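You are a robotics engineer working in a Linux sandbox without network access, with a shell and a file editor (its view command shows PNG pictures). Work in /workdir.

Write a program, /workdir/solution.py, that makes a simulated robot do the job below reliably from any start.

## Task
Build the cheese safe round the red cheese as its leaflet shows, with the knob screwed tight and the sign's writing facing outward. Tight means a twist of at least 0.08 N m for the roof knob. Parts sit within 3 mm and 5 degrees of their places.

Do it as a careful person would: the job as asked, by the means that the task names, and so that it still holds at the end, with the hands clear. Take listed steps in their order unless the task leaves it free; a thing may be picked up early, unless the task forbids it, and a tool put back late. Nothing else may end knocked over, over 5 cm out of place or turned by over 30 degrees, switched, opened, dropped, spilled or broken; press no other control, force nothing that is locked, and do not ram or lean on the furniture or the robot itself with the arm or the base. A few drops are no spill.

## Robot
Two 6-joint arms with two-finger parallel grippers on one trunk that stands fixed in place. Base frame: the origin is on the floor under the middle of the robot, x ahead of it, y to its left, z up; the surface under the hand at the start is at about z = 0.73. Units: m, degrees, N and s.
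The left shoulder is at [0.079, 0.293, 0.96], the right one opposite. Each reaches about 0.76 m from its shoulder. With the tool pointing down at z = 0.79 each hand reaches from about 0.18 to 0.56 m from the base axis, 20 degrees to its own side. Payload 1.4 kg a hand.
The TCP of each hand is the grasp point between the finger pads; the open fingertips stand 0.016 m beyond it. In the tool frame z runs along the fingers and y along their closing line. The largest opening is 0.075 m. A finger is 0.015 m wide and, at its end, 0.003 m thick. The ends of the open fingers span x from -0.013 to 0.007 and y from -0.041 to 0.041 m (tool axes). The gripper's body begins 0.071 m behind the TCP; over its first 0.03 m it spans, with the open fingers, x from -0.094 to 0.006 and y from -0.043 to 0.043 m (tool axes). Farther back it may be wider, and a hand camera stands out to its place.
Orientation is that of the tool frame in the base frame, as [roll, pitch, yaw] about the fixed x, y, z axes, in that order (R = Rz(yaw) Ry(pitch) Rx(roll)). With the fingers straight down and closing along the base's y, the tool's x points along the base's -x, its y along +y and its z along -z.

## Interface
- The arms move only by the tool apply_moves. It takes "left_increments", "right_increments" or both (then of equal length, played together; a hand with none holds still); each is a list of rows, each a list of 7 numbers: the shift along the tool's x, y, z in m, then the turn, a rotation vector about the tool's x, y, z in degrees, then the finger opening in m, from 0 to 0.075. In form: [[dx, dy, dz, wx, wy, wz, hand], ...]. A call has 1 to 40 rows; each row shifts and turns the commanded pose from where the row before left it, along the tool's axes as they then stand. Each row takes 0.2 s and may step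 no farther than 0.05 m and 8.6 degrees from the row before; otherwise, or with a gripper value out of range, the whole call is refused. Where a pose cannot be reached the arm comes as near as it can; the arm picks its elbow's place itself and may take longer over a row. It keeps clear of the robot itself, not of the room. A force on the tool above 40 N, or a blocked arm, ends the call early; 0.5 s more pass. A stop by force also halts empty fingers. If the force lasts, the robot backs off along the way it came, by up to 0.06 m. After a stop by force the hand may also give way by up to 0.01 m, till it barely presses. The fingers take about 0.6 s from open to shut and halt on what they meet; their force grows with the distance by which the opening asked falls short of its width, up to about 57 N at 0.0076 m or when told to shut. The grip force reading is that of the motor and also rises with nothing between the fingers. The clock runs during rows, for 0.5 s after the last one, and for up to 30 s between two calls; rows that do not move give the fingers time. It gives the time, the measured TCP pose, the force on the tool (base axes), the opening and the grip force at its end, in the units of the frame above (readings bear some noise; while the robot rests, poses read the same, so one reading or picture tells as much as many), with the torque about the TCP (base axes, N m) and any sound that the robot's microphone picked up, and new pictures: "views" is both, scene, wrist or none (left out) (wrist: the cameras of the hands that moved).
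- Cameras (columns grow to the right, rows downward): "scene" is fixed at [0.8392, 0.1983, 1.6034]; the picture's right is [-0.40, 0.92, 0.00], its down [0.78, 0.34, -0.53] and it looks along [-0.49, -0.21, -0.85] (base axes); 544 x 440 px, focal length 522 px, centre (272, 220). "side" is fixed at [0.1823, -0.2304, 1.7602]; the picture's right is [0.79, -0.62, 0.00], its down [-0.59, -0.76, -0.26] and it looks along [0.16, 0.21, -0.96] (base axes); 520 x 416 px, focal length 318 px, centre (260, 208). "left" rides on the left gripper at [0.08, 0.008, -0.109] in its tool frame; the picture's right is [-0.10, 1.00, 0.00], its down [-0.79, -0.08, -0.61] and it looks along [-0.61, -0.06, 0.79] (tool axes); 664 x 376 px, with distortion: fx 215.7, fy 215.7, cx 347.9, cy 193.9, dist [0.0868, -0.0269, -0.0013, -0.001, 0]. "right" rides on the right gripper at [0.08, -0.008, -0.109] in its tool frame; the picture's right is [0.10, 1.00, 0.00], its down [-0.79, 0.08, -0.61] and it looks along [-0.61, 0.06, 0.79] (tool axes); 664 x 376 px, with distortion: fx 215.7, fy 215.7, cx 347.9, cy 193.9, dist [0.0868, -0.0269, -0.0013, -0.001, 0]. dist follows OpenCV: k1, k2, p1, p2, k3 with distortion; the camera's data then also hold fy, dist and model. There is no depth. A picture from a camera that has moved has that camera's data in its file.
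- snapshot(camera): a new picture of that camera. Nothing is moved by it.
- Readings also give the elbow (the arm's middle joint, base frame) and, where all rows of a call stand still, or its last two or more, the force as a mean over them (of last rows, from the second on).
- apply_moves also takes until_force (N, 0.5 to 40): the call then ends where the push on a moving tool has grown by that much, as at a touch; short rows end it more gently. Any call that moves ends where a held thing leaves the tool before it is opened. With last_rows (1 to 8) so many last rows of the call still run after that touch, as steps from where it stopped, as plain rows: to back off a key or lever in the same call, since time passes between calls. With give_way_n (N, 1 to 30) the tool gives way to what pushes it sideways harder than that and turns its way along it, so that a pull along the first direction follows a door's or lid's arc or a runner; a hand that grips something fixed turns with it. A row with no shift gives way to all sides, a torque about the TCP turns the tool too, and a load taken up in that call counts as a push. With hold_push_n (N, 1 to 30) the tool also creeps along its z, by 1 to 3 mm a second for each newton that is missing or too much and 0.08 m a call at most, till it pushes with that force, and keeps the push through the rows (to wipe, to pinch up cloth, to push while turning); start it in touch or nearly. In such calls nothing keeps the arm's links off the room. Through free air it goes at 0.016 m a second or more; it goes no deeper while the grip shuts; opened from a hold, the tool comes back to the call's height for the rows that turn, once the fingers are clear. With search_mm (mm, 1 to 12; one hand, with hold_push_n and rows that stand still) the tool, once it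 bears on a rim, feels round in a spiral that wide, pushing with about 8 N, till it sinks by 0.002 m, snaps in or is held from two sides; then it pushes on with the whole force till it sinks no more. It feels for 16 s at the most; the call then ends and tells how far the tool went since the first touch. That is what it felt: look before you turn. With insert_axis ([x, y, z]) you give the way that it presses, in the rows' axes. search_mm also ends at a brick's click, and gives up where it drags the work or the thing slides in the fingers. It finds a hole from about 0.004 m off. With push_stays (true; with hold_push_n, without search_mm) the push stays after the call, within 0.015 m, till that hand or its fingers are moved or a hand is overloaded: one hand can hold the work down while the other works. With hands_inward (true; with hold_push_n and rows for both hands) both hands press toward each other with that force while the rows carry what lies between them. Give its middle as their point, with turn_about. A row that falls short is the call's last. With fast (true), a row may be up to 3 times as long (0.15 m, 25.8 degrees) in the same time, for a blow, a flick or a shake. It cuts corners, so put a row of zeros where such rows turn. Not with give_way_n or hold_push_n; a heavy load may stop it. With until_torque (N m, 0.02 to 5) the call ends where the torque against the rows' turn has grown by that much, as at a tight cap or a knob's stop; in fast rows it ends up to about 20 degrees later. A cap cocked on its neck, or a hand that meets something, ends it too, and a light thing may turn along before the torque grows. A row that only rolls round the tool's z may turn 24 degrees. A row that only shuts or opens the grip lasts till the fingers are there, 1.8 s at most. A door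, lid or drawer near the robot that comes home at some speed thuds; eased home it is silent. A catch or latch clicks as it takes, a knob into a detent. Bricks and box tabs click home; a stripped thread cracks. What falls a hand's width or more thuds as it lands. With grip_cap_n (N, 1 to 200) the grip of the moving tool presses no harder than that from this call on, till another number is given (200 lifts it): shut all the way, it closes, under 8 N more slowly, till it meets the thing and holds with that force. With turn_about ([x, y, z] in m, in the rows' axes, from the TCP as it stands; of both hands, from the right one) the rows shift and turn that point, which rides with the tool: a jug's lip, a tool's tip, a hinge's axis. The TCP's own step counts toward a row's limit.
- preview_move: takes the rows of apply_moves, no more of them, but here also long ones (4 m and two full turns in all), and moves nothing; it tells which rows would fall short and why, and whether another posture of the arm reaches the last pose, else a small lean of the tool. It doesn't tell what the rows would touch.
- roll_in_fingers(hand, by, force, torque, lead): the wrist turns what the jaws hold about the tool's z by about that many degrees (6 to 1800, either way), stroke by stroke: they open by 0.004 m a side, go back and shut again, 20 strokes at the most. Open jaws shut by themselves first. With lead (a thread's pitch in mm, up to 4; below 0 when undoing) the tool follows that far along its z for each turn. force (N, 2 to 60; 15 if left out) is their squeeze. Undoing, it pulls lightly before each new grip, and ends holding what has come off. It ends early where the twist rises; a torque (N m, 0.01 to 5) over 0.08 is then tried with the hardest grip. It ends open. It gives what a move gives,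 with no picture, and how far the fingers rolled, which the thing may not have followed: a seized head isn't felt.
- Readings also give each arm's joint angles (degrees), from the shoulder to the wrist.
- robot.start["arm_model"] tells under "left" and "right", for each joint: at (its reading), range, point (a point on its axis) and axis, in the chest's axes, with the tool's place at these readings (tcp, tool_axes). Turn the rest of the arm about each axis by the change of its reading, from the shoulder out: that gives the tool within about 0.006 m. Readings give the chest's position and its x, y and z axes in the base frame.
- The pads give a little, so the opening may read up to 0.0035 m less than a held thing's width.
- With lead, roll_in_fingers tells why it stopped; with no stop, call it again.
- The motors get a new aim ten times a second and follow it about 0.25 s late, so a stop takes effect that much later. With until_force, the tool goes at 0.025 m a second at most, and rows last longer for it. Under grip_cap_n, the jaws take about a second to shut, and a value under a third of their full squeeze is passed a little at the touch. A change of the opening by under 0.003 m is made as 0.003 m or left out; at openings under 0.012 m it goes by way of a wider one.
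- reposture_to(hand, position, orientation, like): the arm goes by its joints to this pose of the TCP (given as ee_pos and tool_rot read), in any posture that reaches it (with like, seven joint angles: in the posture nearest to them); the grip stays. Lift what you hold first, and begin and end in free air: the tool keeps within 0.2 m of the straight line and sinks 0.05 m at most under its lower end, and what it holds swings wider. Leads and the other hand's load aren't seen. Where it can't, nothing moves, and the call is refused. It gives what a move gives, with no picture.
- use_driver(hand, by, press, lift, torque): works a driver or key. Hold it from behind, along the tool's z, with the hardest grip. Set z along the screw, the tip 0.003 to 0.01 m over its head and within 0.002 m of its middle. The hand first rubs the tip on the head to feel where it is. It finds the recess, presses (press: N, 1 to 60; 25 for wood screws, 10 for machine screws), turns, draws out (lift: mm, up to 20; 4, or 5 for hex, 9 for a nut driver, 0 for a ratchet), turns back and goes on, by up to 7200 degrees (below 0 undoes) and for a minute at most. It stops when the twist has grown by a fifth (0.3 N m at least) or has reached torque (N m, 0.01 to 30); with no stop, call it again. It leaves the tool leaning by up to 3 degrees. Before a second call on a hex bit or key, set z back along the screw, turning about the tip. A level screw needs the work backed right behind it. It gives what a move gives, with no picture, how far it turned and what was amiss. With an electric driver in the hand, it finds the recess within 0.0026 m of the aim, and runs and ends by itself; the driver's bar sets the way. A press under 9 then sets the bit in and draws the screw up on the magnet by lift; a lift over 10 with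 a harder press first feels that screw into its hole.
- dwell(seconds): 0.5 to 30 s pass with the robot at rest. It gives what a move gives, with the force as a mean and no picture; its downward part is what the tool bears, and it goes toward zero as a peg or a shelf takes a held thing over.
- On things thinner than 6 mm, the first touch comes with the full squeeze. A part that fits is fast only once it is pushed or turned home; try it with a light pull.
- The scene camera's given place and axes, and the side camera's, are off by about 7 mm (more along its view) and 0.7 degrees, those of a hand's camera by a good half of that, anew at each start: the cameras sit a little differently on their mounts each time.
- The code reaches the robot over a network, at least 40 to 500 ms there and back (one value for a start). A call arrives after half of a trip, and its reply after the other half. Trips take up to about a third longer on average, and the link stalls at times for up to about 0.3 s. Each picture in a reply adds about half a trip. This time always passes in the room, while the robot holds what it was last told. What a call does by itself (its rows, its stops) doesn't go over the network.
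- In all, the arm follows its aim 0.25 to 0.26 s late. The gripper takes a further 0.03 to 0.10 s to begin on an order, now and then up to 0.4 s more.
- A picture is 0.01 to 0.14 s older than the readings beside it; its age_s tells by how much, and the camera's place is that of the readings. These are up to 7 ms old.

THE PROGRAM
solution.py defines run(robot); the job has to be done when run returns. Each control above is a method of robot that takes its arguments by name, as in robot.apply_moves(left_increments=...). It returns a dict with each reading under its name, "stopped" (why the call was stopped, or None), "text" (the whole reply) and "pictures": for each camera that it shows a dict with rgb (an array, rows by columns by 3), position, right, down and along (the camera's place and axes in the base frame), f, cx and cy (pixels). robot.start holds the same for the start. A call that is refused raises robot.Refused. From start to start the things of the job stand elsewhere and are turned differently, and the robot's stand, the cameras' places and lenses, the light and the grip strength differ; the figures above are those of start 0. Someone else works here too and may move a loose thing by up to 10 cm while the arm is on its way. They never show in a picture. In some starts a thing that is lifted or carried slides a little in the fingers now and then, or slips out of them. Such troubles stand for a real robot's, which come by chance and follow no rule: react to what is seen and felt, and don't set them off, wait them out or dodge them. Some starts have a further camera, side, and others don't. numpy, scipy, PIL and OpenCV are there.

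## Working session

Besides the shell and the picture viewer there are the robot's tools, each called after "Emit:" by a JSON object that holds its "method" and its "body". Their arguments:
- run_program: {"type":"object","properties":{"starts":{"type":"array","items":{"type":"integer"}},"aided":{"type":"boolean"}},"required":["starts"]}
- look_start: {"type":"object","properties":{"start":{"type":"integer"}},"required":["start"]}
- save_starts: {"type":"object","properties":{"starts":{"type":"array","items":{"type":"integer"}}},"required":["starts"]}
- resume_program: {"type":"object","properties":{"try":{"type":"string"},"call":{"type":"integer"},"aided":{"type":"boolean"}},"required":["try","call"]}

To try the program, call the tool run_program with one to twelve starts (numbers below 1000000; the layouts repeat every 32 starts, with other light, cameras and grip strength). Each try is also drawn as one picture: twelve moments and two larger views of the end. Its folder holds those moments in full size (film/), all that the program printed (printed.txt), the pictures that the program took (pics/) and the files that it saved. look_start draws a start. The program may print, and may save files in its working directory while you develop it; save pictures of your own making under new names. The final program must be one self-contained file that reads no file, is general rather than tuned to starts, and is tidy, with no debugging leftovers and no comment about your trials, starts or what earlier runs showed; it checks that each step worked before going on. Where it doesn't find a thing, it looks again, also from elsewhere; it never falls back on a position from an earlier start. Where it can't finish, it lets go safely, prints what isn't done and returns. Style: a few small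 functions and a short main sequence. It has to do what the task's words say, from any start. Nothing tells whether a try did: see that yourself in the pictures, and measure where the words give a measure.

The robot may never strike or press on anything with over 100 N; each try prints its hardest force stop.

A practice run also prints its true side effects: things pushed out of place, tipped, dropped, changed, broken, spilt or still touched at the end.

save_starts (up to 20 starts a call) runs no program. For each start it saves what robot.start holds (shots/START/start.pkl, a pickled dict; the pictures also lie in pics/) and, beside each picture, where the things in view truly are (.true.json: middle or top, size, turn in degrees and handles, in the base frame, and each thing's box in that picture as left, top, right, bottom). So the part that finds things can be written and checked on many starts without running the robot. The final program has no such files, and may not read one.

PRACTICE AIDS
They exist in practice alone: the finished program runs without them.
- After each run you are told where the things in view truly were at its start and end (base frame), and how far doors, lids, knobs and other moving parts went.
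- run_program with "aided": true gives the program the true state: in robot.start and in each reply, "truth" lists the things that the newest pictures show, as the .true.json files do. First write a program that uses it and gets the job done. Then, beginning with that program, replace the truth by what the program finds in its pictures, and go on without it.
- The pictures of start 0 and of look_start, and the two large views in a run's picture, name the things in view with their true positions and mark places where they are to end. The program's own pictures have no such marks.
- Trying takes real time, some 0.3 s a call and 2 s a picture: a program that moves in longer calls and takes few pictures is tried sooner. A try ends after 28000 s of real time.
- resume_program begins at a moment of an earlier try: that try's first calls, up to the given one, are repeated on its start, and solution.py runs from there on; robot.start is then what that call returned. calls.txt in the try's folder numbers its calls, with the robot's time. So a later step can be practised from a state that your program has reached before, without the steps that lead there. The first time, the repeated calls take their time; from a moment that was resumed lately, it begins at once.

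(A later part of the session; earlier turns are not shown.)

Emit:
{"method": "run_program", "body": {"starts": [1012,1013,1014,1015,1016,1017,1018,1019,1020,1021,1022,1023]}}

```text
start 1012: the program ran to its end; ended at 1308 s after 675 calls; force stops 0; side effects: none; picture: runs/042_start1012/film.png
truly, at the start (base frame, m): corner post middle [0.605, 0.235, 0.802], turned -90.0 degrees; corner post middle [0.605, 0.177, 0.802], turned 0.0 degrees; corner post middle [0.605, 0.119, 0.802], turned -90.0 degrees; corner post middle [0.605, 0.061, 0.802], turned -180.0 degrees; fly screen middle [0.365, 0.18, 0.79], turned -90.0 degrees; fly screen middle [0.411, 0.18, 0.79], turned -90.0 degrees; fly screen middle [0.457, 0.18, 0.79], turned -90.0 degrees; fly screen middle [0.503, 0.18, 0.79], turned -90.0 degrees; cheese dish middle [0.39, -0.225, 0.75], turned -90.0 degrees; waxed cheese truckle middle [0.356, -0.351, 0.761], turned -47.0 degrees; cheese safe roof middle [0.565, -0.29, 0.763], turned -90.0 degrees; slate sign middle [0.36, 0.045, 0.765], turned -90.0 degrees; roof knob middle [0.356, -0.113, 0.755], turned 29.0 degrees; green work board middle [0.49, -0.06, 0.745], turned -90.0 degrees; cheese safe base middle [0.525, -0.072, 0.754], turned -90.0 degrees
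truly, at the end (base frame, m): corner post middle [0.537, 0.059, 0.808], turned 180.0 degrees; corner post middle [0.412, -0.064, 0.808], turned 0.0 degrees; corner post middle [0.413, 0.061, 0.808], turned -90.0 degrees; corner post middle [0.535, -0.065, 0.808], turned 90.0 degrees; fly screen middle [0.412, -0.001, 0.811], turned -91.0 degrees; fly screen middle [0.476, 0.06, 0.811], turned -1.0 degrees; fly screen middle [0.473, -0.064, 0.811], turned -1.0 degrees; fly screen middle [0.536, -0.004, 0.811], turned -91.0 degrees; cheese dish middle [0.475, -0.004, 0.774], turned -92.0 degrees; waxed cheese truckle middle [0.475, -0.003, 0.789], turned -46.0 degrees; cheese safe roof middle [0.474, -0.002, 0.871], turned -92.0 degrees; slate sign middle [0.386, -0.002, 0.771], turned -90.0 degrees; roof knob middle [0.474, -0.002, 0.886], turned 31.0 degrees; cheese safe base middle [0.464, -0.002, 0.754], turned -90.0 degrees; green work board middle [0.49, -0.06, 0.745], turned -90.0 degrees

start 1013: the program ran to its end; ended at 1616 s after 664 calls; force stops 0; side effects: none; picture: runs/042_start1013/film.png
truly, at the start (base frame, m): corner post middle [0.555, 0.335, 0.802], turned -90.0 degrees; corner post middle [0.555, 0.277, 0.802], turned 0.0 degrees; corner post middle [0.555, 0.219, 0.802], turned -90.0 degrees; corner post middle [0.555, 0.161, 0.802], turned -180.0 degrees; fly screen middle [0.315, 0.28, 0.79], turned -90.0 degrees; fly screen middle [0.361, 0.28, 0.79], turned -90.0 degrees; fly screen middle [0.407, 0.28, 0.79], turned -90.0 degrees; fly screen middle [0.453, 0.28, 0.79], turned -90.0 degrees; cheese dish middle [0.34, -0.125, 0.75], turned -90.0 degrees; waxed cheese truckle middle [0.351, -0.331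, 0.751], turned -100.0 degrees; cheese safe roof middle [0.515, -0.19, 0.763], turned -90.0 degrees; slate sign middle [0.31, 0.145, 0.765], turned -90.0 degrees; roof knob middle [0.318, -0.024, 0.755], turned -90.0 degrees; cheese safe base middle [0.474, 0.028, 0.754], turned -90.0 degrees; green work board middle [0.44, 0.04, 0.745], turned -90.0 degrees
truly, at the end (base frame, m): corner post middle [0.509, 0.134, 0.808], turned -180.0 degrees; corner post middle [0.385, 0.01, 0.808], turned -1.0 degrees; corner post middle [0.385, 0.134, 0.808], turned -90.0 degrees; corner post middle [0.509, 0.01, 0.808], turned 90.0 degrees; fly screen middle [0.385, 0.072, 0.811], turned -91.0 degrees; fly screen middle [0.447, 0.134, 0.811], turned -1.0 degrees; fly screen middle [0.447, 0.009, 0.811], turned -1.0 degrees; fly screen middle [0.509, 0.071, 0.811], turned -91.0 degrees; cheese dish middle [0.448, 0.071, 0.774], turned -94.0 degrees; waxed cheese truckle middle [0.448, 0.072, 0.789], turned -99.0 degrees; cheese safe roof middle [0.447, 0.072, 0.871], turned -91.0 degrees; slate sign middle [0.357, 0.07, 0.771], turned -90.0 degrees; roof knob middle [0.447, 0.072, 0.886], turned -55.0 degrees; cheese safe base middle [0.436, 0.072, 0.754], turned -90.0 degrees; green work board middle [0.44, 0.04, 0.745], turned -90.0 degrees

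start 1014: the program ran to its end; ended at 1777 s after 786 calls; force stops 0; side effects: none; picture: runs/042_start1014/film.png
truly, at the start (base frame, m): corner post middle [0.555, 0.235, 0.802], turned -90.0 degrees; corner post middle [0.555, 0.177, 0.802], turned 0.0 degrees; corner post middle [0.555, 0.119, 0.802], turned -90.0 degrees; corner post middle [0.555, 0.061, 0.802], turned 180.0 degrees; fly screen middle [0.315, 0.18, 0.79], turned -90.0 degrees; fly screen middle [0.361, 0.18, 0.79], turned -90.0 degrees; fly screen middle [0.407, 0.18, 0.79], turned -90.0 degrees; fly screen middle [0.453, 0.18, 0.79], turned -90.0 degrees; cheese dish middle [0.326, -0.245, 0.75], turned 87.0 degrees; waxed cheese truckle middle [0.382, -0.422, 0.751], turned -32.0 degrees; cheese safe roof middle [0.515, -0.29, 0.763], turned -90.0 degrees; slate sign middle [0.31, 0.045, 0.765], turned -90.0 degrees; roof knob middle [0.279, -0.019, 0.755], turned 20.0 degrees; green work board middle [0.44, -0.06, 0.745], turned -90.0 degrees; cheese safe base middle [0.474, -0.072, 0.754], turned -90.0 degrees
truly, at the end (base frame, m): corner post middle [0.507, 0.035, 0.808], turned -180.0 degrees; corner post middle [0.382, -0.088, 0.808], turned 0.0 degrees; corner post middle [0.383, 0.036, 0.808], turned -90.0 degrees; corner post middle [0.506, -0.089, 0.808], turned 90.0 degrees; fly screen middle [0.383, -0.026, 0.811], turned -91.0 degrees; fly screen middle [0.446, 0.035, 0.811], turned -1.0 degrees; fly screen middle [0.444, -0.089, 0.811], turned -1.0 degrees; fly screen middle [0.507, -0.028, 0.811], turned -91.0 degrees; cheese dish middle [0.446, -0.028, 0.774], turned 84.0 degrees; waxed cheese truckle middle [0.445, -0.027, 0.789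], turned -31.0 degrees; cheese safe roof middle [0.445, -0.027, 0.871], turned -91.0 degrees; slate sign middle [0.355, -0.026, 0.771], turned -90.0 degrees; roof knob middle [0.445, -0.027, 0.886], turned 26.0 degrees; cheese safe base middle [0.434, -0.027, 0.754], turned -90.0 degrees; green work board middle [0.44, -0.06, 0.745], turned -90.0 degrees
Trouble: the cheese is not seated.

start 1015: the program ran to its end; ended at 1299 s after 673 calls; force stops 0; side effects: none; picture: runs/042_start1015/film.png
truly, at the start (base frame, m): corner post middle [0.555, 0.235, 0.802], turned -90.0 degrees; corner post middle [0.555, 0.177, 0.802], turned 0.0 degrees; corner post middle [0.555, 0.119, 0.802], turned -90.0 degrees; corner post middle [0.555, 0.061, 0.802], turned -180.0 degrees; fly screen middle [0.315, 0.18, 0.79], turned -90.0 degrees; fly screen middle [0.361, 0.18, 0.79], turned -90.0 degrees; fly screen middle [0.407, 0.18, 0.79], turned -90.0 degrees; fly screen middle [0.453, 0.18, 0.79], turned -90.0 degrees; cheese dish middle [0.326, -0.17, 0.75], turned -173.0 degrees; waxed cheese truckle middle [0.277, -0.402, 0.758], turned 17.0 degrees; cheese safe roof middle [0.515, -0.29, 0.763], turned -90.0 degrees; slate sign middle [0.31, 0.045, 0.765], turned -90.0 degrees; roof knob middle [0.31, -0.052, 0.755], turned 101.0 degrees; green work board middle [0.44, -0.06, 0.745], turned -90.0 degrees; cheese safe base middle [0.475, -0.072, 0.754], turned -90.0 degrees
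truly, at the end (base frame, m): corner post middle [0.509, 0.032, 0.808], turned -180.0 degrees; corner post middle [0.385, -0.091, 0.808], turned 0.0 degrees; corner post middle [0.385, 0.033, 0.808], turned -90.0 degrees; corner post middle [0.509, -0.092, 0.808], turned 90.0 degrees; fly screen middle [0.385, -0.029, 0.811], turned -91.0 degrees; fly screen middle [0.448, 0.033, 0.811], turned -1.0 degrees; fly screen middle [0.447, -0.092, 0.811], turned -1.0 degrees; fly screen middle [0.509, -0.03, 0.811], turned -91.0 degrees; cheese dish middle [0.448, -0.031, 0.774], turned -171.0 degrees; waxed cheese truckle middle [0.447, -0.03, 0.789], turned 132.0 degrees; cheese safe roof middle [0.447, -0.029, 0.871], turned -91.0 degrees; slate sign middle [0.359, -0.031, 0.771], turned -90.0 degrees; roof knob middle [0.447, -0.029, 0.886], turned 102.0 degrees; cheese safe base middle [0.437, -0.029, 0.754], turned -90.0 degrees; green work board middle [0.44, -0.06, 0.745], turned -90.0 degrees; cheese safe leaflet middle [0.724, -0.002, 0.863], turned -91.0 degrees

start 1016: the program ran to its end; ended at 1232 s after 641 calls; force stops 0; side effects: none; picture: runs/042_start1016/film.png
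truly, at the start (base frame, m): corner post middle [0.505, 0.185, 0.802], turned -90.0 degrees; corner post middle [0.505, 0.127, 0.802], turned 0.0 degrees; corner post middle [0.505, 0.069, 0.802], turned -90.0 degrees; corner post middle [0.505, 0.011, 0.802], turned -180.0 degrees; fly screen middle [0.265, 0.13, 0.79], turned -90.0 degrees; fly screen middle [0.311, 0.13, 0.79], turned -90.0 degrees; fly screen middle [0.357, 0.13, 0.79], turned -90.0 degrees; fly screen middle [0.403, 0.13, 0.79], turned -90.0 degrees; cheese dish middle [0.29, -0.275, 0.75], turned -90.0 degrees; waxed cheese truckle middle [0.317, -0.48, 0.751], turned -168.0 degrees; cheese safe roof middle [0.465, -0.34, 0.763], turned -90.0 degrees; slate sign middle [0.26, -0.005, 0.765], turned -90.0 degrees; roof knob middle [0.228, -0.117, 0.755], turned 102.0 degrees; cheese safe base middle [0.425, -0.122, 0.754], turned -90.0 degrees; green work board middle [0.39, -0.11, 0.745], turned -90.0 degrees; cheese safe leaflet middle [0.709, -0.074, 0.863], turned -102.0 degrees
truly, at the end (base frame, m): corner post middle [0.498, -0.061, 0.808], turned 180.0 degrees; corner post middle [0.373, -0.184, 0.808], turned 1.0 degrees; corner post middle [0.374, -0.06, 0.808], turned -90.0 degrees; corner post middle [0.497, -0.185, 0.808], turned 90.0 degrees; fly screen middle [0.373, -0.121, 0.811], turned -91.0 degrees; fly screen middle [0.436, -0.06, 0.811], turned -1.0 degrees; fly screen middle [0.434, -0.184, 0.811], turned 179.0 degrees; fly screen middle [0.497, -0.123, 0.811], turned -91.0 degrees; cheese dish middle [0.437, -0.122, 0.774], turned -90.0 degrees; waxed cheese truckle middle [0.436, -0.122, 0.789], turned -163.0 degrees; cheese safe roof middle [0.435, -0.122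, 0.871], turned -91.0 degrees; slate sign middle [0.347, -0.123, 0.771], turned -90.0 degrees; roof knob middle [0.435, -0.122, 0.886], turned 74.0 degrees; cheese safe base middle [0.425, -0.122, 0.754], turned -90.0 degrees; green work board middle [0.39, -0.11, 0.745], turned -90.0 degrees

start 1017: the program ran to its end; ended at 1447 s after 697 calls; force stops 0; side effects: none; picture: runs/042_start1017/film.png
truly, at the start (base frame, m): corner post middle [0.605, 0.285, 0.802], turned -90.0 degrees; corner post middle [0.605, 0.227, 0.802], turned 0.0 degrees; corner post middle [0.605, 0.169, 0.802], turned -90.0 degrees; corner post middle [0.605, 0.111, 0.802], turned -180.0 degrees; fly screen middle [0.365, 0.23, 0.79], turned -90.0 degrees; fly screen middle [0.411, 0.23, 0.79], turned -90.0 degrees; fly screen middle [0.457, 0.23, 0.79], turned -90.0 degrees; fly screen middle [0.503, 0.23, 0.79], turned -90.0 degrees; cheese dish middle [0.39, -0.175, 0.75], turned -90.0 degrees; waxed cheese truckle middle [0.408, -0.264, 0.761], turned -115.0 degrees; cheese safe roof middle [0.565, -0.24, 0.763], turned -90.0 degrees; slate sign middle [0.36, 0.095, 0.765], turned -90.0 degrees; roof knob middle [0.343, -0.063, 0.755], turned -68.0 degrees; cheese safe base middle [0.524, -0.022, 0.754], turned -90.0 degrees; green work board middle [0.49, -0.01, 0.745], turned -90.0 degrees
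truly, at the end (base frame, m): corner post middle [0.534, 0.113, 0.808], turned -179.0 degrees; corner post middle [0.409, -0.01, 0.808], turned 0.0 degrees; corner post middle [0.41, 0.114, 0.808], turned -91.0 degrees; corner post middle [0.532, -0.011, 0.808], turned 90.0 degrees; fly screen middle [0.409, 0.053, 0.811], turned -91.0 degrees; fly screen middle [0.472, 0.113, 0.811], turned -1.0 degrees; fly screen middle [0.47, -0.011, 0.811], turned -1.0 degrees; fly screen middle [0.533, 0.05, 0.811], turned -91.0 degrees; cheese dish middle [0.472, 0.05, 0.774], turned -87.0 degrees; waxed cheese truckle middle [0.471, 0.05, 0.789], turned -122.0 degrees; cheese safe roof middle [0.471, 0.052, 0.871], turned -91.0 degrees; slate sign middle [0.383, 0.051, 0.771], turned -90.0 degrees; roof knob middle [0.471, 0.052, 0.886], turned -69.0 degrees; cheese safe base middle [0.461, 0.052, 0.754], turned -90.0 degrees; green work board middle [0.49, -0.01, 0.745], turned -90.0 degrees
Trouble: the fingertip does not go into the socket.

start 1018: the program ran to its end; ended at 1465 s after 669 calls; force stops 0; side effects: none; picture: runs/042_start1018/film.png
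truly, at the start (base frame, m): corner post middle [0.605, 0.285, 0.802], turned -90.0 degrees; corner post middle [0.605, 0.227, 0.802], turned 0.0 degrees; corner post middle [0.605, 0.169, 0.802], turned -90.0 degrees; corner post middle [0.605, 0.111, 0.802], turned 180.0 degrees; fly screen middle [0.365, 0.23, 0.79], turned -90.0 degrees; fly screen middle [0.411, 0.23, 0.79], turned -90.0 degrees; fly screen middle [0.457, 0.23, 0.79], turned -90.0 degrees; fly screen middle [0.503, 0.23, 0.79], turned -90.0 degrees; cheese dish middle [0.403, -0.191, 0.75], turned 155.0 degrees; waxed cheese truckle middle [0.423, -0.317, 0.761], turned 89.0 degrees; cheese safe roof middle [0.565, -0.24, 0.763], turned -90.0 degrees; slate sign middle [0.36, 0.095, 0.765], turned -90.0 degrees; roof knob middle [0.542, 0.143, 0.755], turned -63.0 degrees; cheese safe base middle [0.524, -0.022, 0.754], turned -90.0 degrees; green work board middle [0.49, -0.01, 0.745], turned -90.0 degrees
truly, at the end (base frame, m): corner post middle [0.535, 0.11, 0.808], turned -180.0 degrees; corner post middle [0.411, -0.014, 0.808], turned -1.0 degrees; corner post middle [0.411, 0.111, 0.808], turned -90.0 degrees; corner post middle [0.535, -0.014, 0.808], turned 90.0 degrees; fly screen middle [0.412, 0.047, 0.811], turned -90.0 degrees; fly screen middle [0.474, 0.11, 0.811], turned 0.0 degrees; fly screen middle [0.473, -0.015, 0.811], turned 0.0 degrees; fly screen middle [0.535, 0.049, 0.811], turned -90.0 degrees; cheese dish middle [0.474, 0.047, 0.774], turned 160.0 degrees; waxed cheese truckle middle [0.473, 0.046, 0.789], turned 91.0 degrees; cheese safe roof middle [0.474, 0.049, 0.871], turned -90.0 degrees; slate sign middle [0.36, 0.095, 0.765], turned -90.0 degrees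; roof knob middle [0.54, 0.074, 0.886], turned 5.0 degrees; cheese safe base middle [0.462, 0.048, 0.754], turned -90.0 degrees; green work board middle [0.49, -0.01, 0.745], turned -90.0 degrees
Trouble: the knob is not where it was.
Trouble: no way to hold the knob.
Trouble: no way to hold the knob.
Trouble: the knob is not seated.
Trouble: the knob is not found.
Trouble: the knob is not found.
Trouble: the knob is not found.
Trouble: the knob is not found.
Trouble: the knob is not found.
Trouble: the knob is not found.
Not done: knob, screwing, sign, writing outward.

start 1019: the program ran to its end; ended at 1481 s after 713 calls; force stops 0; side effects: none; picture: runs/042_start1019/film.png
truly, at the start (base frame, m): corner post middle [0.605, 0.235, 0.802], turned -90.0 degrees; corner post middle [0.605, 0.177, 0.802], turned 0.0 degrees; corner post middle [0.605, 0.119, 0.802], turned -90.0 degrees; corner post middle [0.605, 0.061, 0.802], turned -180.0 degrees; fly screen middle [0.365, 0.18, 0.79], turned -90.0 degrees; fly screen middle [0.411, 0.18, 0.79], turned -90.0 degrees; fly screen middle [0.457, 0.18, 0.79], turned -90.0 degrees; fly screen middle [0.503, 0.18, 0.79], turned -90.0 degrees; cheese dish middle [0.39, -0.225, 0.75], turned -90.0 degrees; waxed cheese truckle middle [0.36, -0.4, 0.758], turned 117.0 degrees; cheese safe roof middle [0.565, -0.29, 0.763], turned -90.0 degrees; slate sign middle [0.36, 0.045, 0.765], turned -90.0 degrees; roof knob middle [0.373, -0.124, 0.755], turned 11.0 degrees; cheese safe base middle [0.525, -0.072, 0.754], turned -90.0 degrees; green work board middle [0.49, -0.06, 0.745], turned -90.0 degrees
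truly, at the end (base frame, m): corner post middle [0.534, 0.061, 0.808], turned 179.0 degrees; corner post middle [0.408, -0.061, 0.808], turned 0.0 degrees; corner post middle [0.41, 0.063, 0.808], turned -91.0 degrees; corner post middle [0.532, -0.063, 0.808], turned 90.0 degrees; fly screen middle [0.409, 0.001, 0.811], turned -92.0 degrees; fly screen middle [0.473, 0.062, 0.811], turned -1.0 degrees; fly screen middle [0.47, -0.062, 0.811], turned -2.0 degrees; fly screen middle [0.533, -0.001, 0.811], turned -92.0 degrees; cheese dish middle [0.472, -0.001, 0.774], turned -96.0 degrees; waxed cheese truckle middle [0.472, -0.001, 0.789], turned 139.0 degrees; cheese safe roof middle [0.471, 0.0, 0.871], turned -92.0 degrees; slate sign middle [0.382, 0.0, 0.771], turned -90.0 degrees; roof knob middle [0.471, 0.0, 0.886], turned 39.0 degrees; cheese safe base middle [0.46, 0.0, 0.754], turned -91.0 degrees; green work board middle [0.49, -0.06, 0.745], turned -90.0 degrees; cheese safe leaflet middle [0.796, 0.049, 0.863], turned -81.0 degrees
Trouble: the right arm is at its limits.
Trouble: the roof slipped from the fingers.

start 1020: the program ran to its end; ended at 1302 s after 657 calls; force stops 0; side effects: none; picture: runs/042_start1020/film.png
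truly, at the start (base frame, m): corner post middle [0.505, 0.185, 0.802], turned -90.0 degrees; corner post middle [0.505, 0.127, 0.802], turned 0.0 degrees; corner post middle [0.505, 0.069, 0.802], turned -90.0 degrees; corner post middle [0.505, 0.011, 0.802], turned -180.0 degrees; fly screen middle [0.265, 0.13, 0.79], turned -90.0 degrees; fly screen middle [0.311, 0.13, 0.79], turned -90.0 degrees; fly screen middle [0.357, 0.13, 0.79], turned -90.0 degrees; fly screen middle [0.403, 0.13, 0.79], turned -90.0 degrees; cheese dish middle [0.29, -0.275, 0.75], turned -90.0 degrees; waxed cheese truckle middle [0.306, -0.469, 0.751], turned -1.0 degrees; cheese safe roof middle [0.465, -0.34, 0.763], turned -90.0 degrees; slate sign middle [0.26, -0.005, 0.765], turned -90.0 degrees; roof knob middle [0.246, -0.192, 0.755], turned 78.0 degrees; cheese safe base middle [0.425, -0.122, 0.754], turned -90.0 degrees; green work board middle [0.39, -0.11, 0.745], turned -90.0 degrees; red napkin middle [0.615, 0.398, 0.747], its own corners [[0.594, 0.502, 0.731], [0.522, 0.385, 0.735], [0.606, 0.254, 0.756], [0.717, 0.454, 0.731]], 35% lying open
truly, at the end (base frame, m): corner post middle [0.498, -0.061, 0.808], turned 180.0 degrees; corner post middle [0.373, -0.184, 0.808], turned 0.0 degrees; corner post middle [0.374, -0.06, 0.808], turned -90.0 degrees; corner post middle [0.497, -0.185, 0.808], turned 90.0 degrees; fly screen middle [0.373, -0.121, 0.811], turned -91.0 degrees; fly screen middle [0.436, -0.06, 0.811], turned -1.0 degrees; fly screen middle [0.434, -0.184, 0.811], turned 179.0 degrees; fly screen middle [0.497, -0.123, 0.811], turned -91.0 degrees; cheese dish middle [0.436, -0.123, 0.774], turned -86.0 degrees; waxed cheese truckle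 middle [0.435, -0.123, 0.789], turned 2.0 degrees; cheese safe roof middle [0.435, -0.122, 0.871], turned -91.0 degrees; slate sign middle [0.346, -0.122, 0.771], turned -90.0 degrees; roof knob middle [0.435, -0.122, 0.886], turned 78.0 degrees; cheese safe base middle [0.425, -0.122, 0.754], turned -90.0 degrees; green work board middle [0.39, -0.11, 0.745], turned -90.0 degrees

start 1021: the program ran to its end; ended at 1286 s after 667 calls; force stops 0; side effects: none; picture: runs/042_start1021/film.png
truly, at the start (base frame, m): corner post middle [0.605, 0.235, 0.802], turned -90.0 degrees; corner post middle [0.605, 0.177, 0.802], turned 0.0 degrees; corner post middle [0.605, 0.119, 0.802], turned -90.0 degrees; corner post middle [0.605, 0.061, 0.802], turned -180.0 degrees; fly screen middle [0.365, 0.18, 0.79], turned -90.0 degrees; fly screen middle [0.411, 0.18, 0.79], turned -90.0 degrees; fly screen middle [0.457, 0.18, 0.79], turned -90.0 degrees; fly screen middle [0.503, 0.18, 0.79], turned -90.0 degrees; cheese dish middle [0.39, -0.225, 0.75], turned -90.0 degrees; waxed cheese truckle middle [0.419, -0.409, 0.756], turned -139.0 degrees; cheese safe roof middle [0.565, -0.29, 0.763], turned -90.0 degrees; slate sign middle [0.36, 0.045, 0.765], turned -90.0 degrees; roof knob middle [0.354, -0.023, 0.755], turned -60.0 degrees; cheese safe base middle [0.525, -0.072, 0.754], turned -90.0 degrees; green work board middle [0.49, -0.06, 0.745], turned -90.0 degrees
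truly, at the end (base frame, m): corner post middle [0.535, 0.061, 0.808], turned 180.0 degrees; corner post middle [0.41, -0.062, 0.808], turned 0.0 degrees; corner post middle [0.411, 0.062, 0.808], turned -91.0 degrees; corner post middle [0.533, -0.063, 0.808], turned 90.0 degrees; fly screen middle [0.41, 0.001, 0.811], turned -91.0 degrees; fly screen middle [0.473, 0.061, 0.811], turned -1.0 degrees; fly screen middle [0.471, -0.063, 0.811], turned -1.0 degrees; fly screen middle [0.534, -0.002, 0.811], turned -91.0 degrees; cheese dish middle [0.473, -0.001, 0.774], turned -99.0 degrees; waxed cheese truckle middle [0.472, -0.001, 0.789], turned -145.0 degrees; cheese safe roof middle [0.472, -0.001, 0.871], turned -91.0 degrees; slate sign middle [0.384, 0.0, 0.771], turned -90.0 degrees; roof knob middle [0.472, -0.001, 0.886], turned -31.0 degrees; cheese safe base middle [0.462, -0.001, 0.754], turned -90.0 degrees; green work board middle [0.49, -0.06, 0.745], turned -90.0 degrees

start 1022: the program ran to its end; ended at 1504 s after 715 calls; force stops 0; side effects: none; picture: runs/042_start1022/film.png
truly, at the start (base frame, m): corner post middle [0.605, 0.285, 0.802], turned -90.0 degrees; corner post middle [0.605, 0.227, 0.802], turned 0.0 degrees; corner post middle [0.605, 0.169, 0.802], turned -90.0 degrees; corner post middle [0.605, 0.111, 0.802], turned -180.0 degrees; fly screen middle [0.365, 0.23, 0.79], turned -90.0 degrees; fly screen middle [0.411, 0.23, 0.79], turned -90.0 degrees; fly screen middle [0.457, 0.23, 0.79], turned -90.0 degrees; fly screen middle [0.503, 0.23, 0.79], turned -90.0 degrees; cheese dish middle [0.39, -0.175, 0.75], turned -90.0 degrees; waxed cheese truckle middle [0.361, -0.373, 0.751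], turned 127.0 degrees; cheese safe roof middle [0.565, -0.24, 0.763], turned -90.0 degrees; slate sign middle [0.36, 0.095, 0.765], turned -90.0 degrees; roof knob middle [0.36, 0.028, 0.755], turned -111.0 degrees; green work board middle [0.49, -0.01, 0.745], turned -90.0 degrees; cheese safe base middle [0.525, -0.022, 0.754], turned -90.0 degrees
truly, at the end (base frame, m): corner post middle [0.534, 0.11, 0.808], turned -179.0 degrees; corner post middle [0.41, -0.014, 0.808], turned 1.0 degrees; corner post middle [0.41, 0.11, 0.808], turned -89.0 degrees; corner post middle [0.534, -0.014, 0.808], turned 91.0 degrees; fly screen middle [0.41, 0.048, 0.811], turned -90.0 degrees; fly screen middle [0.472, 0.11, 0.811], turned 0.0 degrees; fly screen middle [0.472, -0.014, 0.811], turned 0.0 degrees; fly screen middle [0.534, 0.048, 0.811], turned -90.0 degrees; cheese dish middle [0.473, 0.047, 0.774], turned -57.0 degrees; waxed cheese truckle middle [0.472, 0.048, 0.789], turned 161.0 degrees; cheese safe roof middle [0.472, 0.048, 0.871], turned -91.0 degrees; slate sign middle [0.384, 0.047, 0.771], turned -89.0 degrees; roof knob middle [0.472, 0.048, 0.886], turned -61.0 degrees; cheese safe base middle [0.462, 0.048, 0.754], turned -89.0 degrees; green work board middle [0.49, -0.01, 0.745], turned -90.0 degrees
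Trouble: the fingertip does not go into the socket.

start 1023: the program ran to its end; ended at 1368 s after 696 calls; force stops 0; side effects: none; picture: runs/042_start1023/film.png
truly, at the start (base frame, m): corner post middle [0.605, 0.235, 0.802], turned -90.0 degrees; corner post middle [0.605, 0.177, 0.802], turned 0.0 degrees; corner post middle [0.605, 0.119, 0.802], turned -90.0 degrees; corner post middle [0.605, 0.061, 0.802], turned -180.0 degrees; fly screen middle [0.365, 0.18, 0.79], turned -90.0 degrees; fly screen middle [0.411, 0.18, 0.79], turned -90.0 degrees; fly screen middle [0.457, 0.18, 0.79], turned -90.0 degrees; fly screen middle [0.503, 0.18, 0.79], turned -90.0 degrees; cheese dish middle [0.392, -0.235, 0.75], turned -102.0 degrees; waxed cheese truckle middle [0.361, -0.346, 0.761], turned 154.0 degrees; cheese safe roof middle [0.565, -0.29, 0.763], turned -90.0 degrees; slate sign middle [0.36, 0.045, 0.765], turned -90.0 degrees; roof knob middle [0.312, -0.131, 0.744], turned -75.0 degrees; cheese safe base middle [0.524, -0.072, 0.754], turned -90.0 degrees; green work board middle [0.49, -0.06, 0.745], turned -90.0 degrees
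truly, at the end (base frame, m): corner post middle [0.534, 0.06, 0.808], turned 180.0 degrees; corner post middle [0.408, -0.062, 0.808], turned -1.0 degrees; corner post middle [0.41, 0.062, 0.808], turned -91.0 degrees; corner post middle [0.532, -0.064, 0.808], turned 90.0 degrees; fly screen middle [0.409, 0.001, 0.811], turned -91.0 degrees; fly screen middle [0.472, 0.061, 0.811], turned -1.0 degrees; fly screen middle [0.47, -0.063, 0.811], turned -1.0 degrees; fly screen middle [0.533, -0.002, 0.811], turned -91.0 degrees; cheese dish middle [0.472, -0.002, 0.774], turned -75.0 degrees; waxed cheese truckle middle [0.471, -0.001, 0.789], turned 159.0 degrees; cheese safe roof middle [0.471, -0.001, 0.871], turned -92.0 degrees; slate sign middle [0.383, 0.0, 0.771], turned -90.0 degrees; roof knob middle [0.471, -0.001, 0.886], turned 33.0 degrees; cheese safe base middle [0.461, -0.001, 0.754], turned -90.0 degrees; green work board middle [0.49, -0.06, 0.745], turned -90.0 degrees
```

View /workdir/runs/042_start1018/film.png

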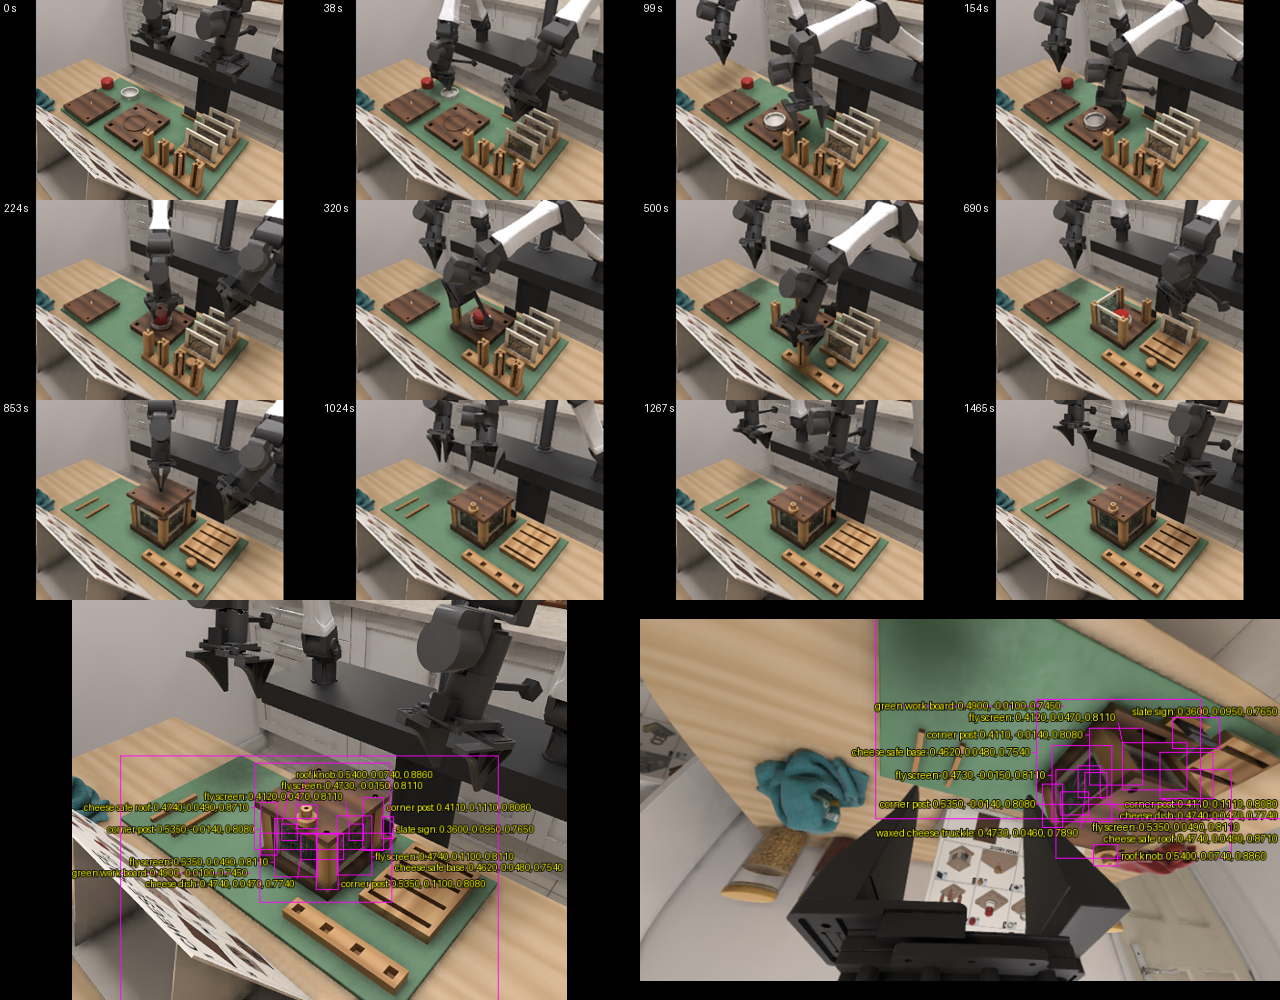

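```bash
cd /workdir && cat runs/042_start1018/printed.txt; cat fv.py; ls runs/042_start1018/pics | tail -3; wc -l runs/042_start1018/calls.txt; sed -n '1,5p' runs/042_start1018/calls.txt
```

```text
Trouble: the knob is not where it was.
Trouble: no way to hold the knob.
Trouble: no way to hold the knob.
Trouble: the knob is not seated.
Trouble: the knob is not found.
Trouble: the knob is not found.
Trouble: the knob is not found.
Trouble: the knob is not found.
Trouble: the knob is not found.
Trouble: the knob is not found.
Not done: knob, screwing, sign, writing outward.
# fv.py run n1 n2 ... : montage of a final run's pictures
import sys,glob,cv2,numpy as np,argparse
p=argparse.ArgumentParser();p.add_argument('run');p.add_argument('n',nargs='+');p.add_argument('-c',type=int,default=3);p.add_argument('-s',type=float,default=.66);p.add_argument('-r')
a=p.parse_args(); ns=[]
for s in a.n:
    if '-' in s: x,y=map(int,s.split('-')); ns+=list(range(x,y+1))
    else: ns.append(int(s))
ims=[]
for n in ns:
    for f in sorted(glob.glob('/workdir/runs/%s/pics/%03d_*.png'%(a.run,n))):
        im=cv2.imread(f)
        if im.shape[1]!=664: continue
        if a.r: x0,y0,x1,y1=map(int,a.r.split(',')); im=im[y0:y1,x0:x1]
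        im=cv2.resize(im,None,fx=a.s,fy=a.s,interpolation=cv2.INTER_AREA if a.s<1 else cv2.INTER_CUBIC); cv2.putText(im,f.split('/')[-1][:-4],(3,14),0,.5,(0,255,255),1); ims.append(im)
while len(ims)%a.c: ims.append(0*ims[0])
cv2.imwrite('/workdir/v/a.png',np.vstack([np.hstack(ims[k:k+a.c]) for k in range(0,len(ims),a.c)]))
716_right.png
718_right.json
718_right.png
669 runs/042_start1018/calls.txt
1 1.5 s apply_moves
2 2.3 s apply_moves
3 6.2 s apply_moves
4 7.1 s apply_moves
5 10.1 s apply_moves
```

```bash
cd /workdir && awk '$2>845 && $2<1030 {printf "%s:%s ", $1,$2}' runs/042_start1018/calls.txt; echo; ls runs/042_start1018/pics/*.png | xargs -n1 basename | awk -F_ '$1>470' | tr '\n' ' ' | cut -c1-1500
```

```text
426:847.7 427:848.6 428:851.1 429:852.0 430:853.5 431:858.1 432:859.1 433:860.2 434:861.3 435:862.4 436:865.3 437:866.6 438:868.0 439:869.5 440:871.4 441:872.3 442:873.8 443:875.5 444:883.8 445:892.7 446:894.1 447:896.4 448:898.9 449:900.2 450:901.7 451:903.6 452:906.1 453:907.0 454:915.0 455:926.1 456:927.6 457:929.9 458:930.8 459:933.1 460:935.6 461:936.5 462:939.3 463:941.6 464:942.5 465:944.8 466:945.6 467:955.1 468:956.0 469:958.5 470:959.4 471:961.0 472:965.5 473:966.6 474:967.7 475:968.8 476:969.9 477:971.0 478:973.6 479:974.7 480:976.2 481:977.6 482:980.0 483:980.8 484:982.5 485:984.7 486:986.2 487:988.1 488:990.6 489:992.0 490:993.5 491:995.8 492:998.3 493:999.2 494:1024.1 
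472_right.png 474_right.png 478_right.png 479_left.png 491_right.png 492_left.png 493_left.png 494_left.png 504_right.png 505_left.png 509_left.png 512_left.png 515_left.png 517_left.png 522_left.png 523_right.png 535_left.png 536_right.png 545_left.png 546_right.png 548_left.png 549_right.png 551_right.png 553_left.png 557_right.png 559_left.png 561_right.png 563_left.png 566_right.png 568_right.png 577_left.png 578_left.png 579_right.png 581_right.png 583_left.png 587_right.png 590_left.png 592_right.png 594_left.png 596_right.png 598_right.png 607_left.png 608_left.png 609_right.png 611_right.png 613_left.png 618_right.png 620_left.png 622_right.png 624_left.png 626_right.png 628_right.png 637_left.png 638_left.png 639_right.png 641_right.png 644_left.png 648_right.png 650_left.png 652_right.png 654_left.png 656_right.png 658_right.png 667_left.png 668_left.png 669_right.png 671_right.png 674_left.png 678_right.png 680_left.png 682_right.png 684_left.png 686_right.png 688_right.png 697_left.png 698_left.png 699_right.png 702_right.png 704_left.png 708_right.png 710_left.png 712_right.png 714_left.png 716_right.png 718_right.png 
```

```bash
cd /workdir && python3 fv.py 042_start1018 472-548 -c 4 -s 0.55
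```

```text
(no output)
```

View /workdir/v/a.png

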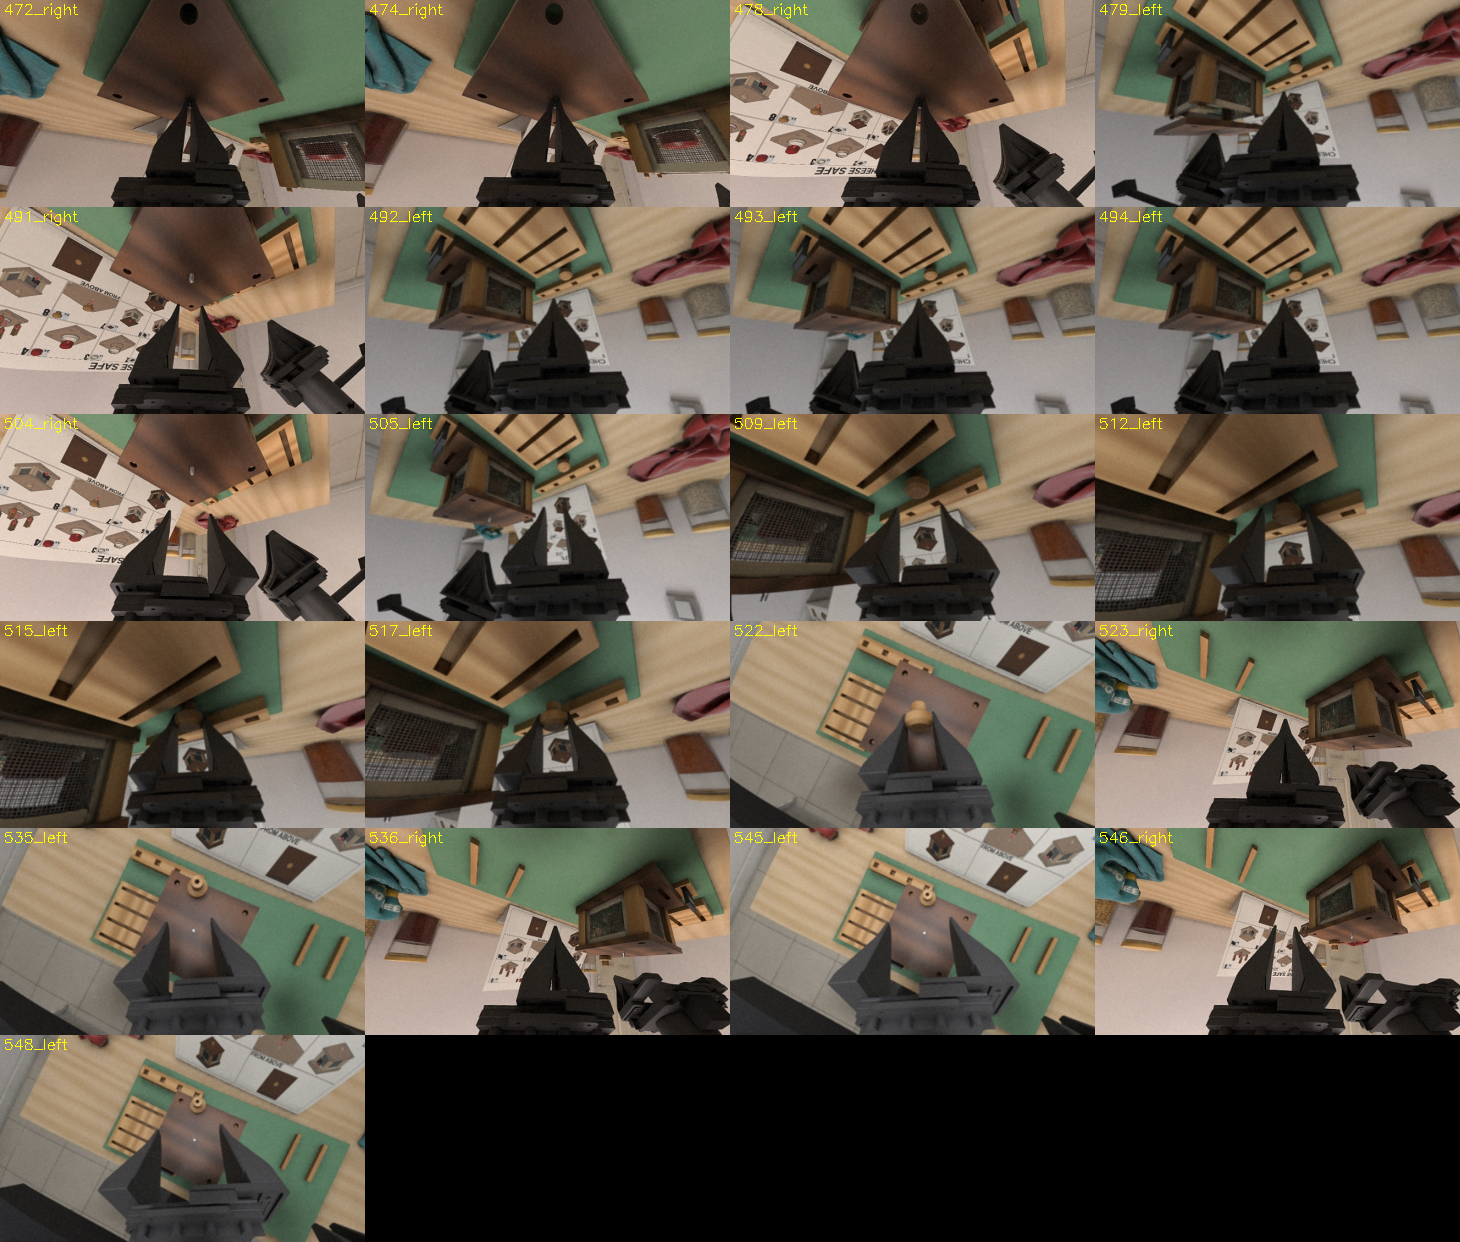

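```bash
cd /workdir && python3 fv.py 042_start1018 509 512 515 517 522 535 -c 3 -s 2.2 -r 230,70,450,250 && cp v/a.png v/b.png && python3 fv.py 042_start1018 523 536 -c 2 -s 3 -r 380,120,640,300; cat runs/042_start1018/pics/522_left.json | head -40 | tr -d '\n '
```

```text
{"position":[0.4693,0.0406,1.0715],"right":[0.4735,-0.8775,-0.0755],"down":[-0.8806,-0.4697,-0.0632],"along":[0.0201,0.0964,-0.9952],"f":215.7,"cx":347.9,"cy":193.9,"fy":215.7,"dist":[0.0868,-0.0269,-0.0013,-0.001,0],"model":"radial","age_s":0.043}
```

View /workdir/v/b.png

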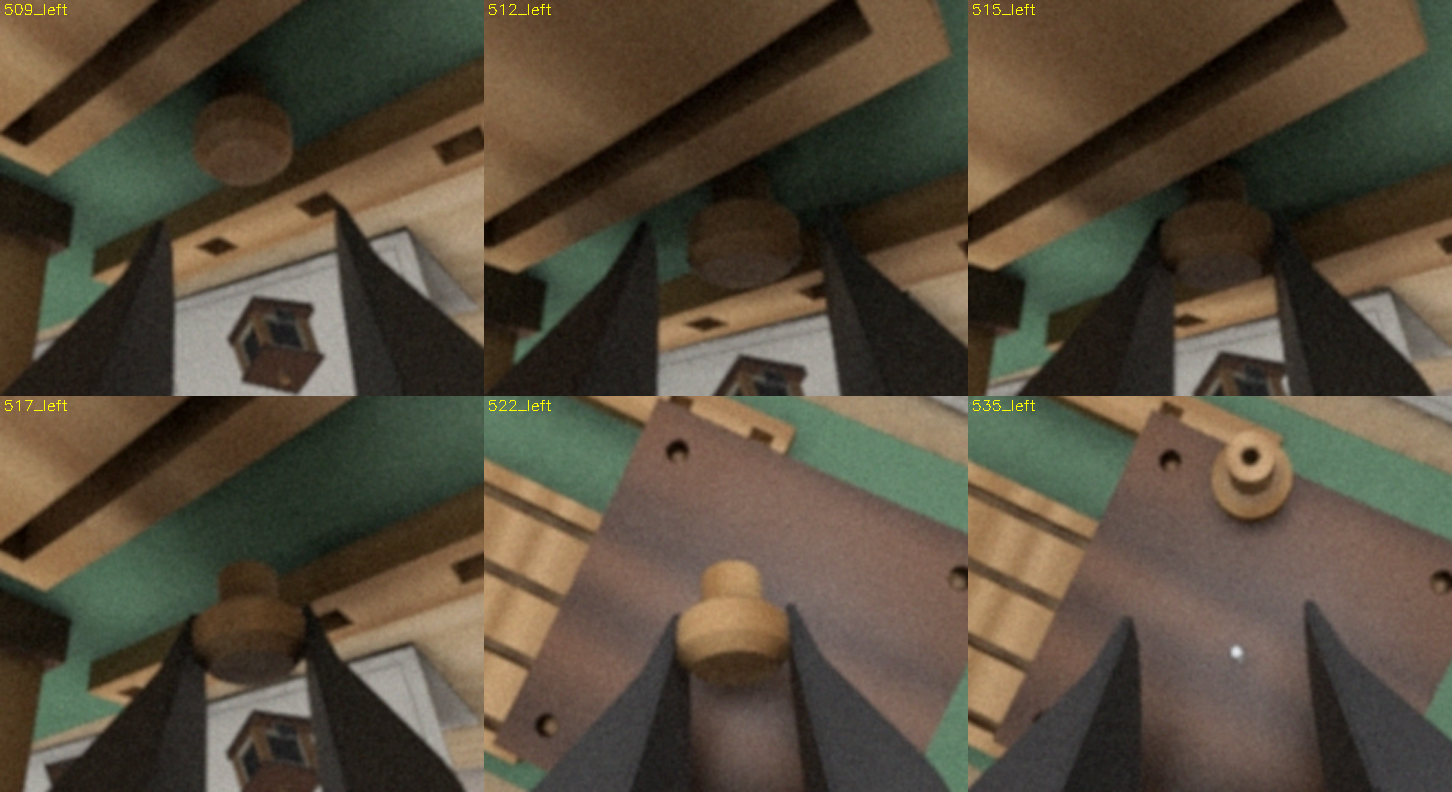

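View /workdir/v/a.png

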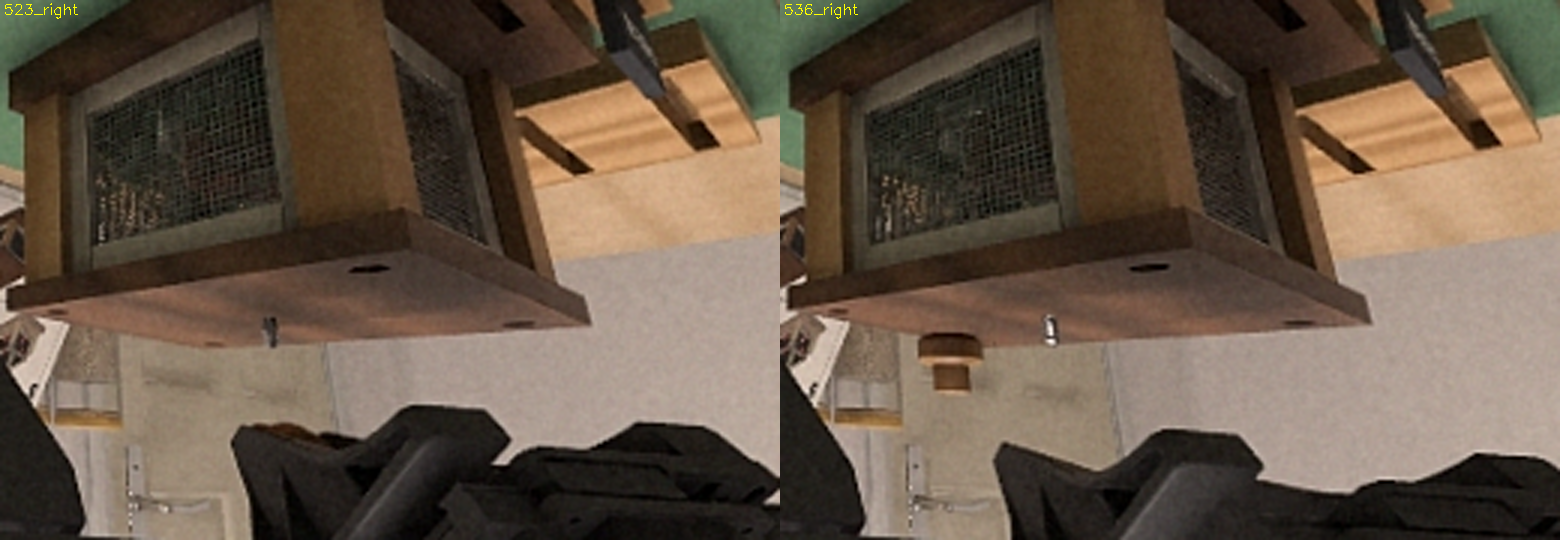

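```bash
cd /workdir && for d in runs/0[2-4]*_start*; do if [ -f $d/dev.log ]; then awk -v d=$d '/=====/{s=$3" "$4} /\] trouble/{$1="";$2=""; print d, s, substr($0,1,70)}' $d/dev.log; else grep -h Trouble $d/printed.txt 2>/dev/null | sed "s|^|$d final |" | cut -c1-110; fi; done | grep -E "slipped|left the|left t" | sed 's/runs.//' | head -60; ls -d runs/0[2-4]*_start* | wc -l
```

```text
024_start16 screwing call   stopped in row 19 (right hand): the held thing left the tool; the co
024_start16 screwing call   stopped in row 23 (right hand): the held thing left the tool; the co
024_start16 screwing call   stopped in row 20 (right hand): the held thing left the tool; the co
024_start16 screwing call   stopped in row 19 (right hand): the held thing left the tool; the co
024_start16 screwing call   stopped in row 20 (right hand): the held thing left the tool; the co
028_start35 roof call   the roof slipped from the fingers
028_start35 screwing call   stopped in row 7 (right hand): the held thing left the tool; the com
028_start41 screwing call   stopped in row 5 (left hand): the held thing left the tool; the comm
028_start48 screwing call   stopped in row 5 (right hand): the held thing left the tool; the com
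029_start34 roof call   the roof slipped from the fingers
029_start95 dish call   the dish slipped from the fingers
033_start47 screwing call   stopped in row 5 (left hand): the held thing left the tool; the comm
034_start120 final Trouble: stopped in row 6 (right hand): the held thing left the tool; the commanded po
035_start109 sign call   the sign slipped from the fingers
037_start156 dish call   the dish slipped from the fingers
041_start163 cheese call   stopped in row 6 (right hand): the held thing left the tool; the com
042_start1019 final Trouble: the roof slipped from the fingers.
126
```

```bash
cd /workdir && for d in runs/03[2-9]*_start* runs/04*_start*; do if [ -f $d/dev.log ]; then awk -v d=$d '/=====/{s=$3} /\] trouble/{$1="";$2=""; print s, substr($0,1,50)}' $d/dev.log | uniq; else grep -h Trouble $d/printed.txt 2>/dev/null | uniq | cut -c1-60; fi; done | sort | uniq -c | sort -rn | head -50
```

```text
     11 cheese   the cheese is not seated
      5 drawing   the fingertip does not go into the socket
      4 knob   the knob is not where it was
      3 dish   the dish is not where it was
      3 cheese   the cheese is not where it was
      3 Trouble: the fingertip does not go into the socket.
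      3 Trouble: the cheese is not seated.
      2 sign   the sign is not where it was
      2 Trouble: the knob is not where it was.
      1 sign   the sign slipped from the fingers
      1 sign   no clear way for the right arm
      1 screwing   the right arm fell short
      1 screwing   the left arm fell short
      1 screwing   stopped in row 5 (left hand): the held thing lef
      1 screen   the left arm cannot reach
      1 post   the post is not seated
      1 post   the post is not found
      1 making   the knob is not where it was
      1 making   no way to hold the knob
      1 knob   the right arm fell short
      1 knob   the right arm cannot reach
      1 dish   the dish slipped from the fingers
      1 cheese   stopped in row 6 (right hand): the held thing le
      1 Trouble: the sign is not where it was.
      1 Trouble: the sign is not found.
      1 Trouble: the sign does not go in.
      1 Trouble: the screen does not go in.
      1 Trouble: the roof slipped from the fingers.
      1 Trouble: the right arm is at its limits.
      1 Trouble: the right arm fell short.
      1 Trouble: the left arm is at its limits.
      1 Trouble: the left arm fell short.
      1 Trouble: the knob is not seated.
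      1 Trouble: the knob is not found.
      1 Trouble: the dish is not where it was.
      1 Trouble: the cheese is not where it was.
      1 Trouble: stopped in row 6 (right hand): the held thing left 
      1 Trouble: no way to hold the knob.
```

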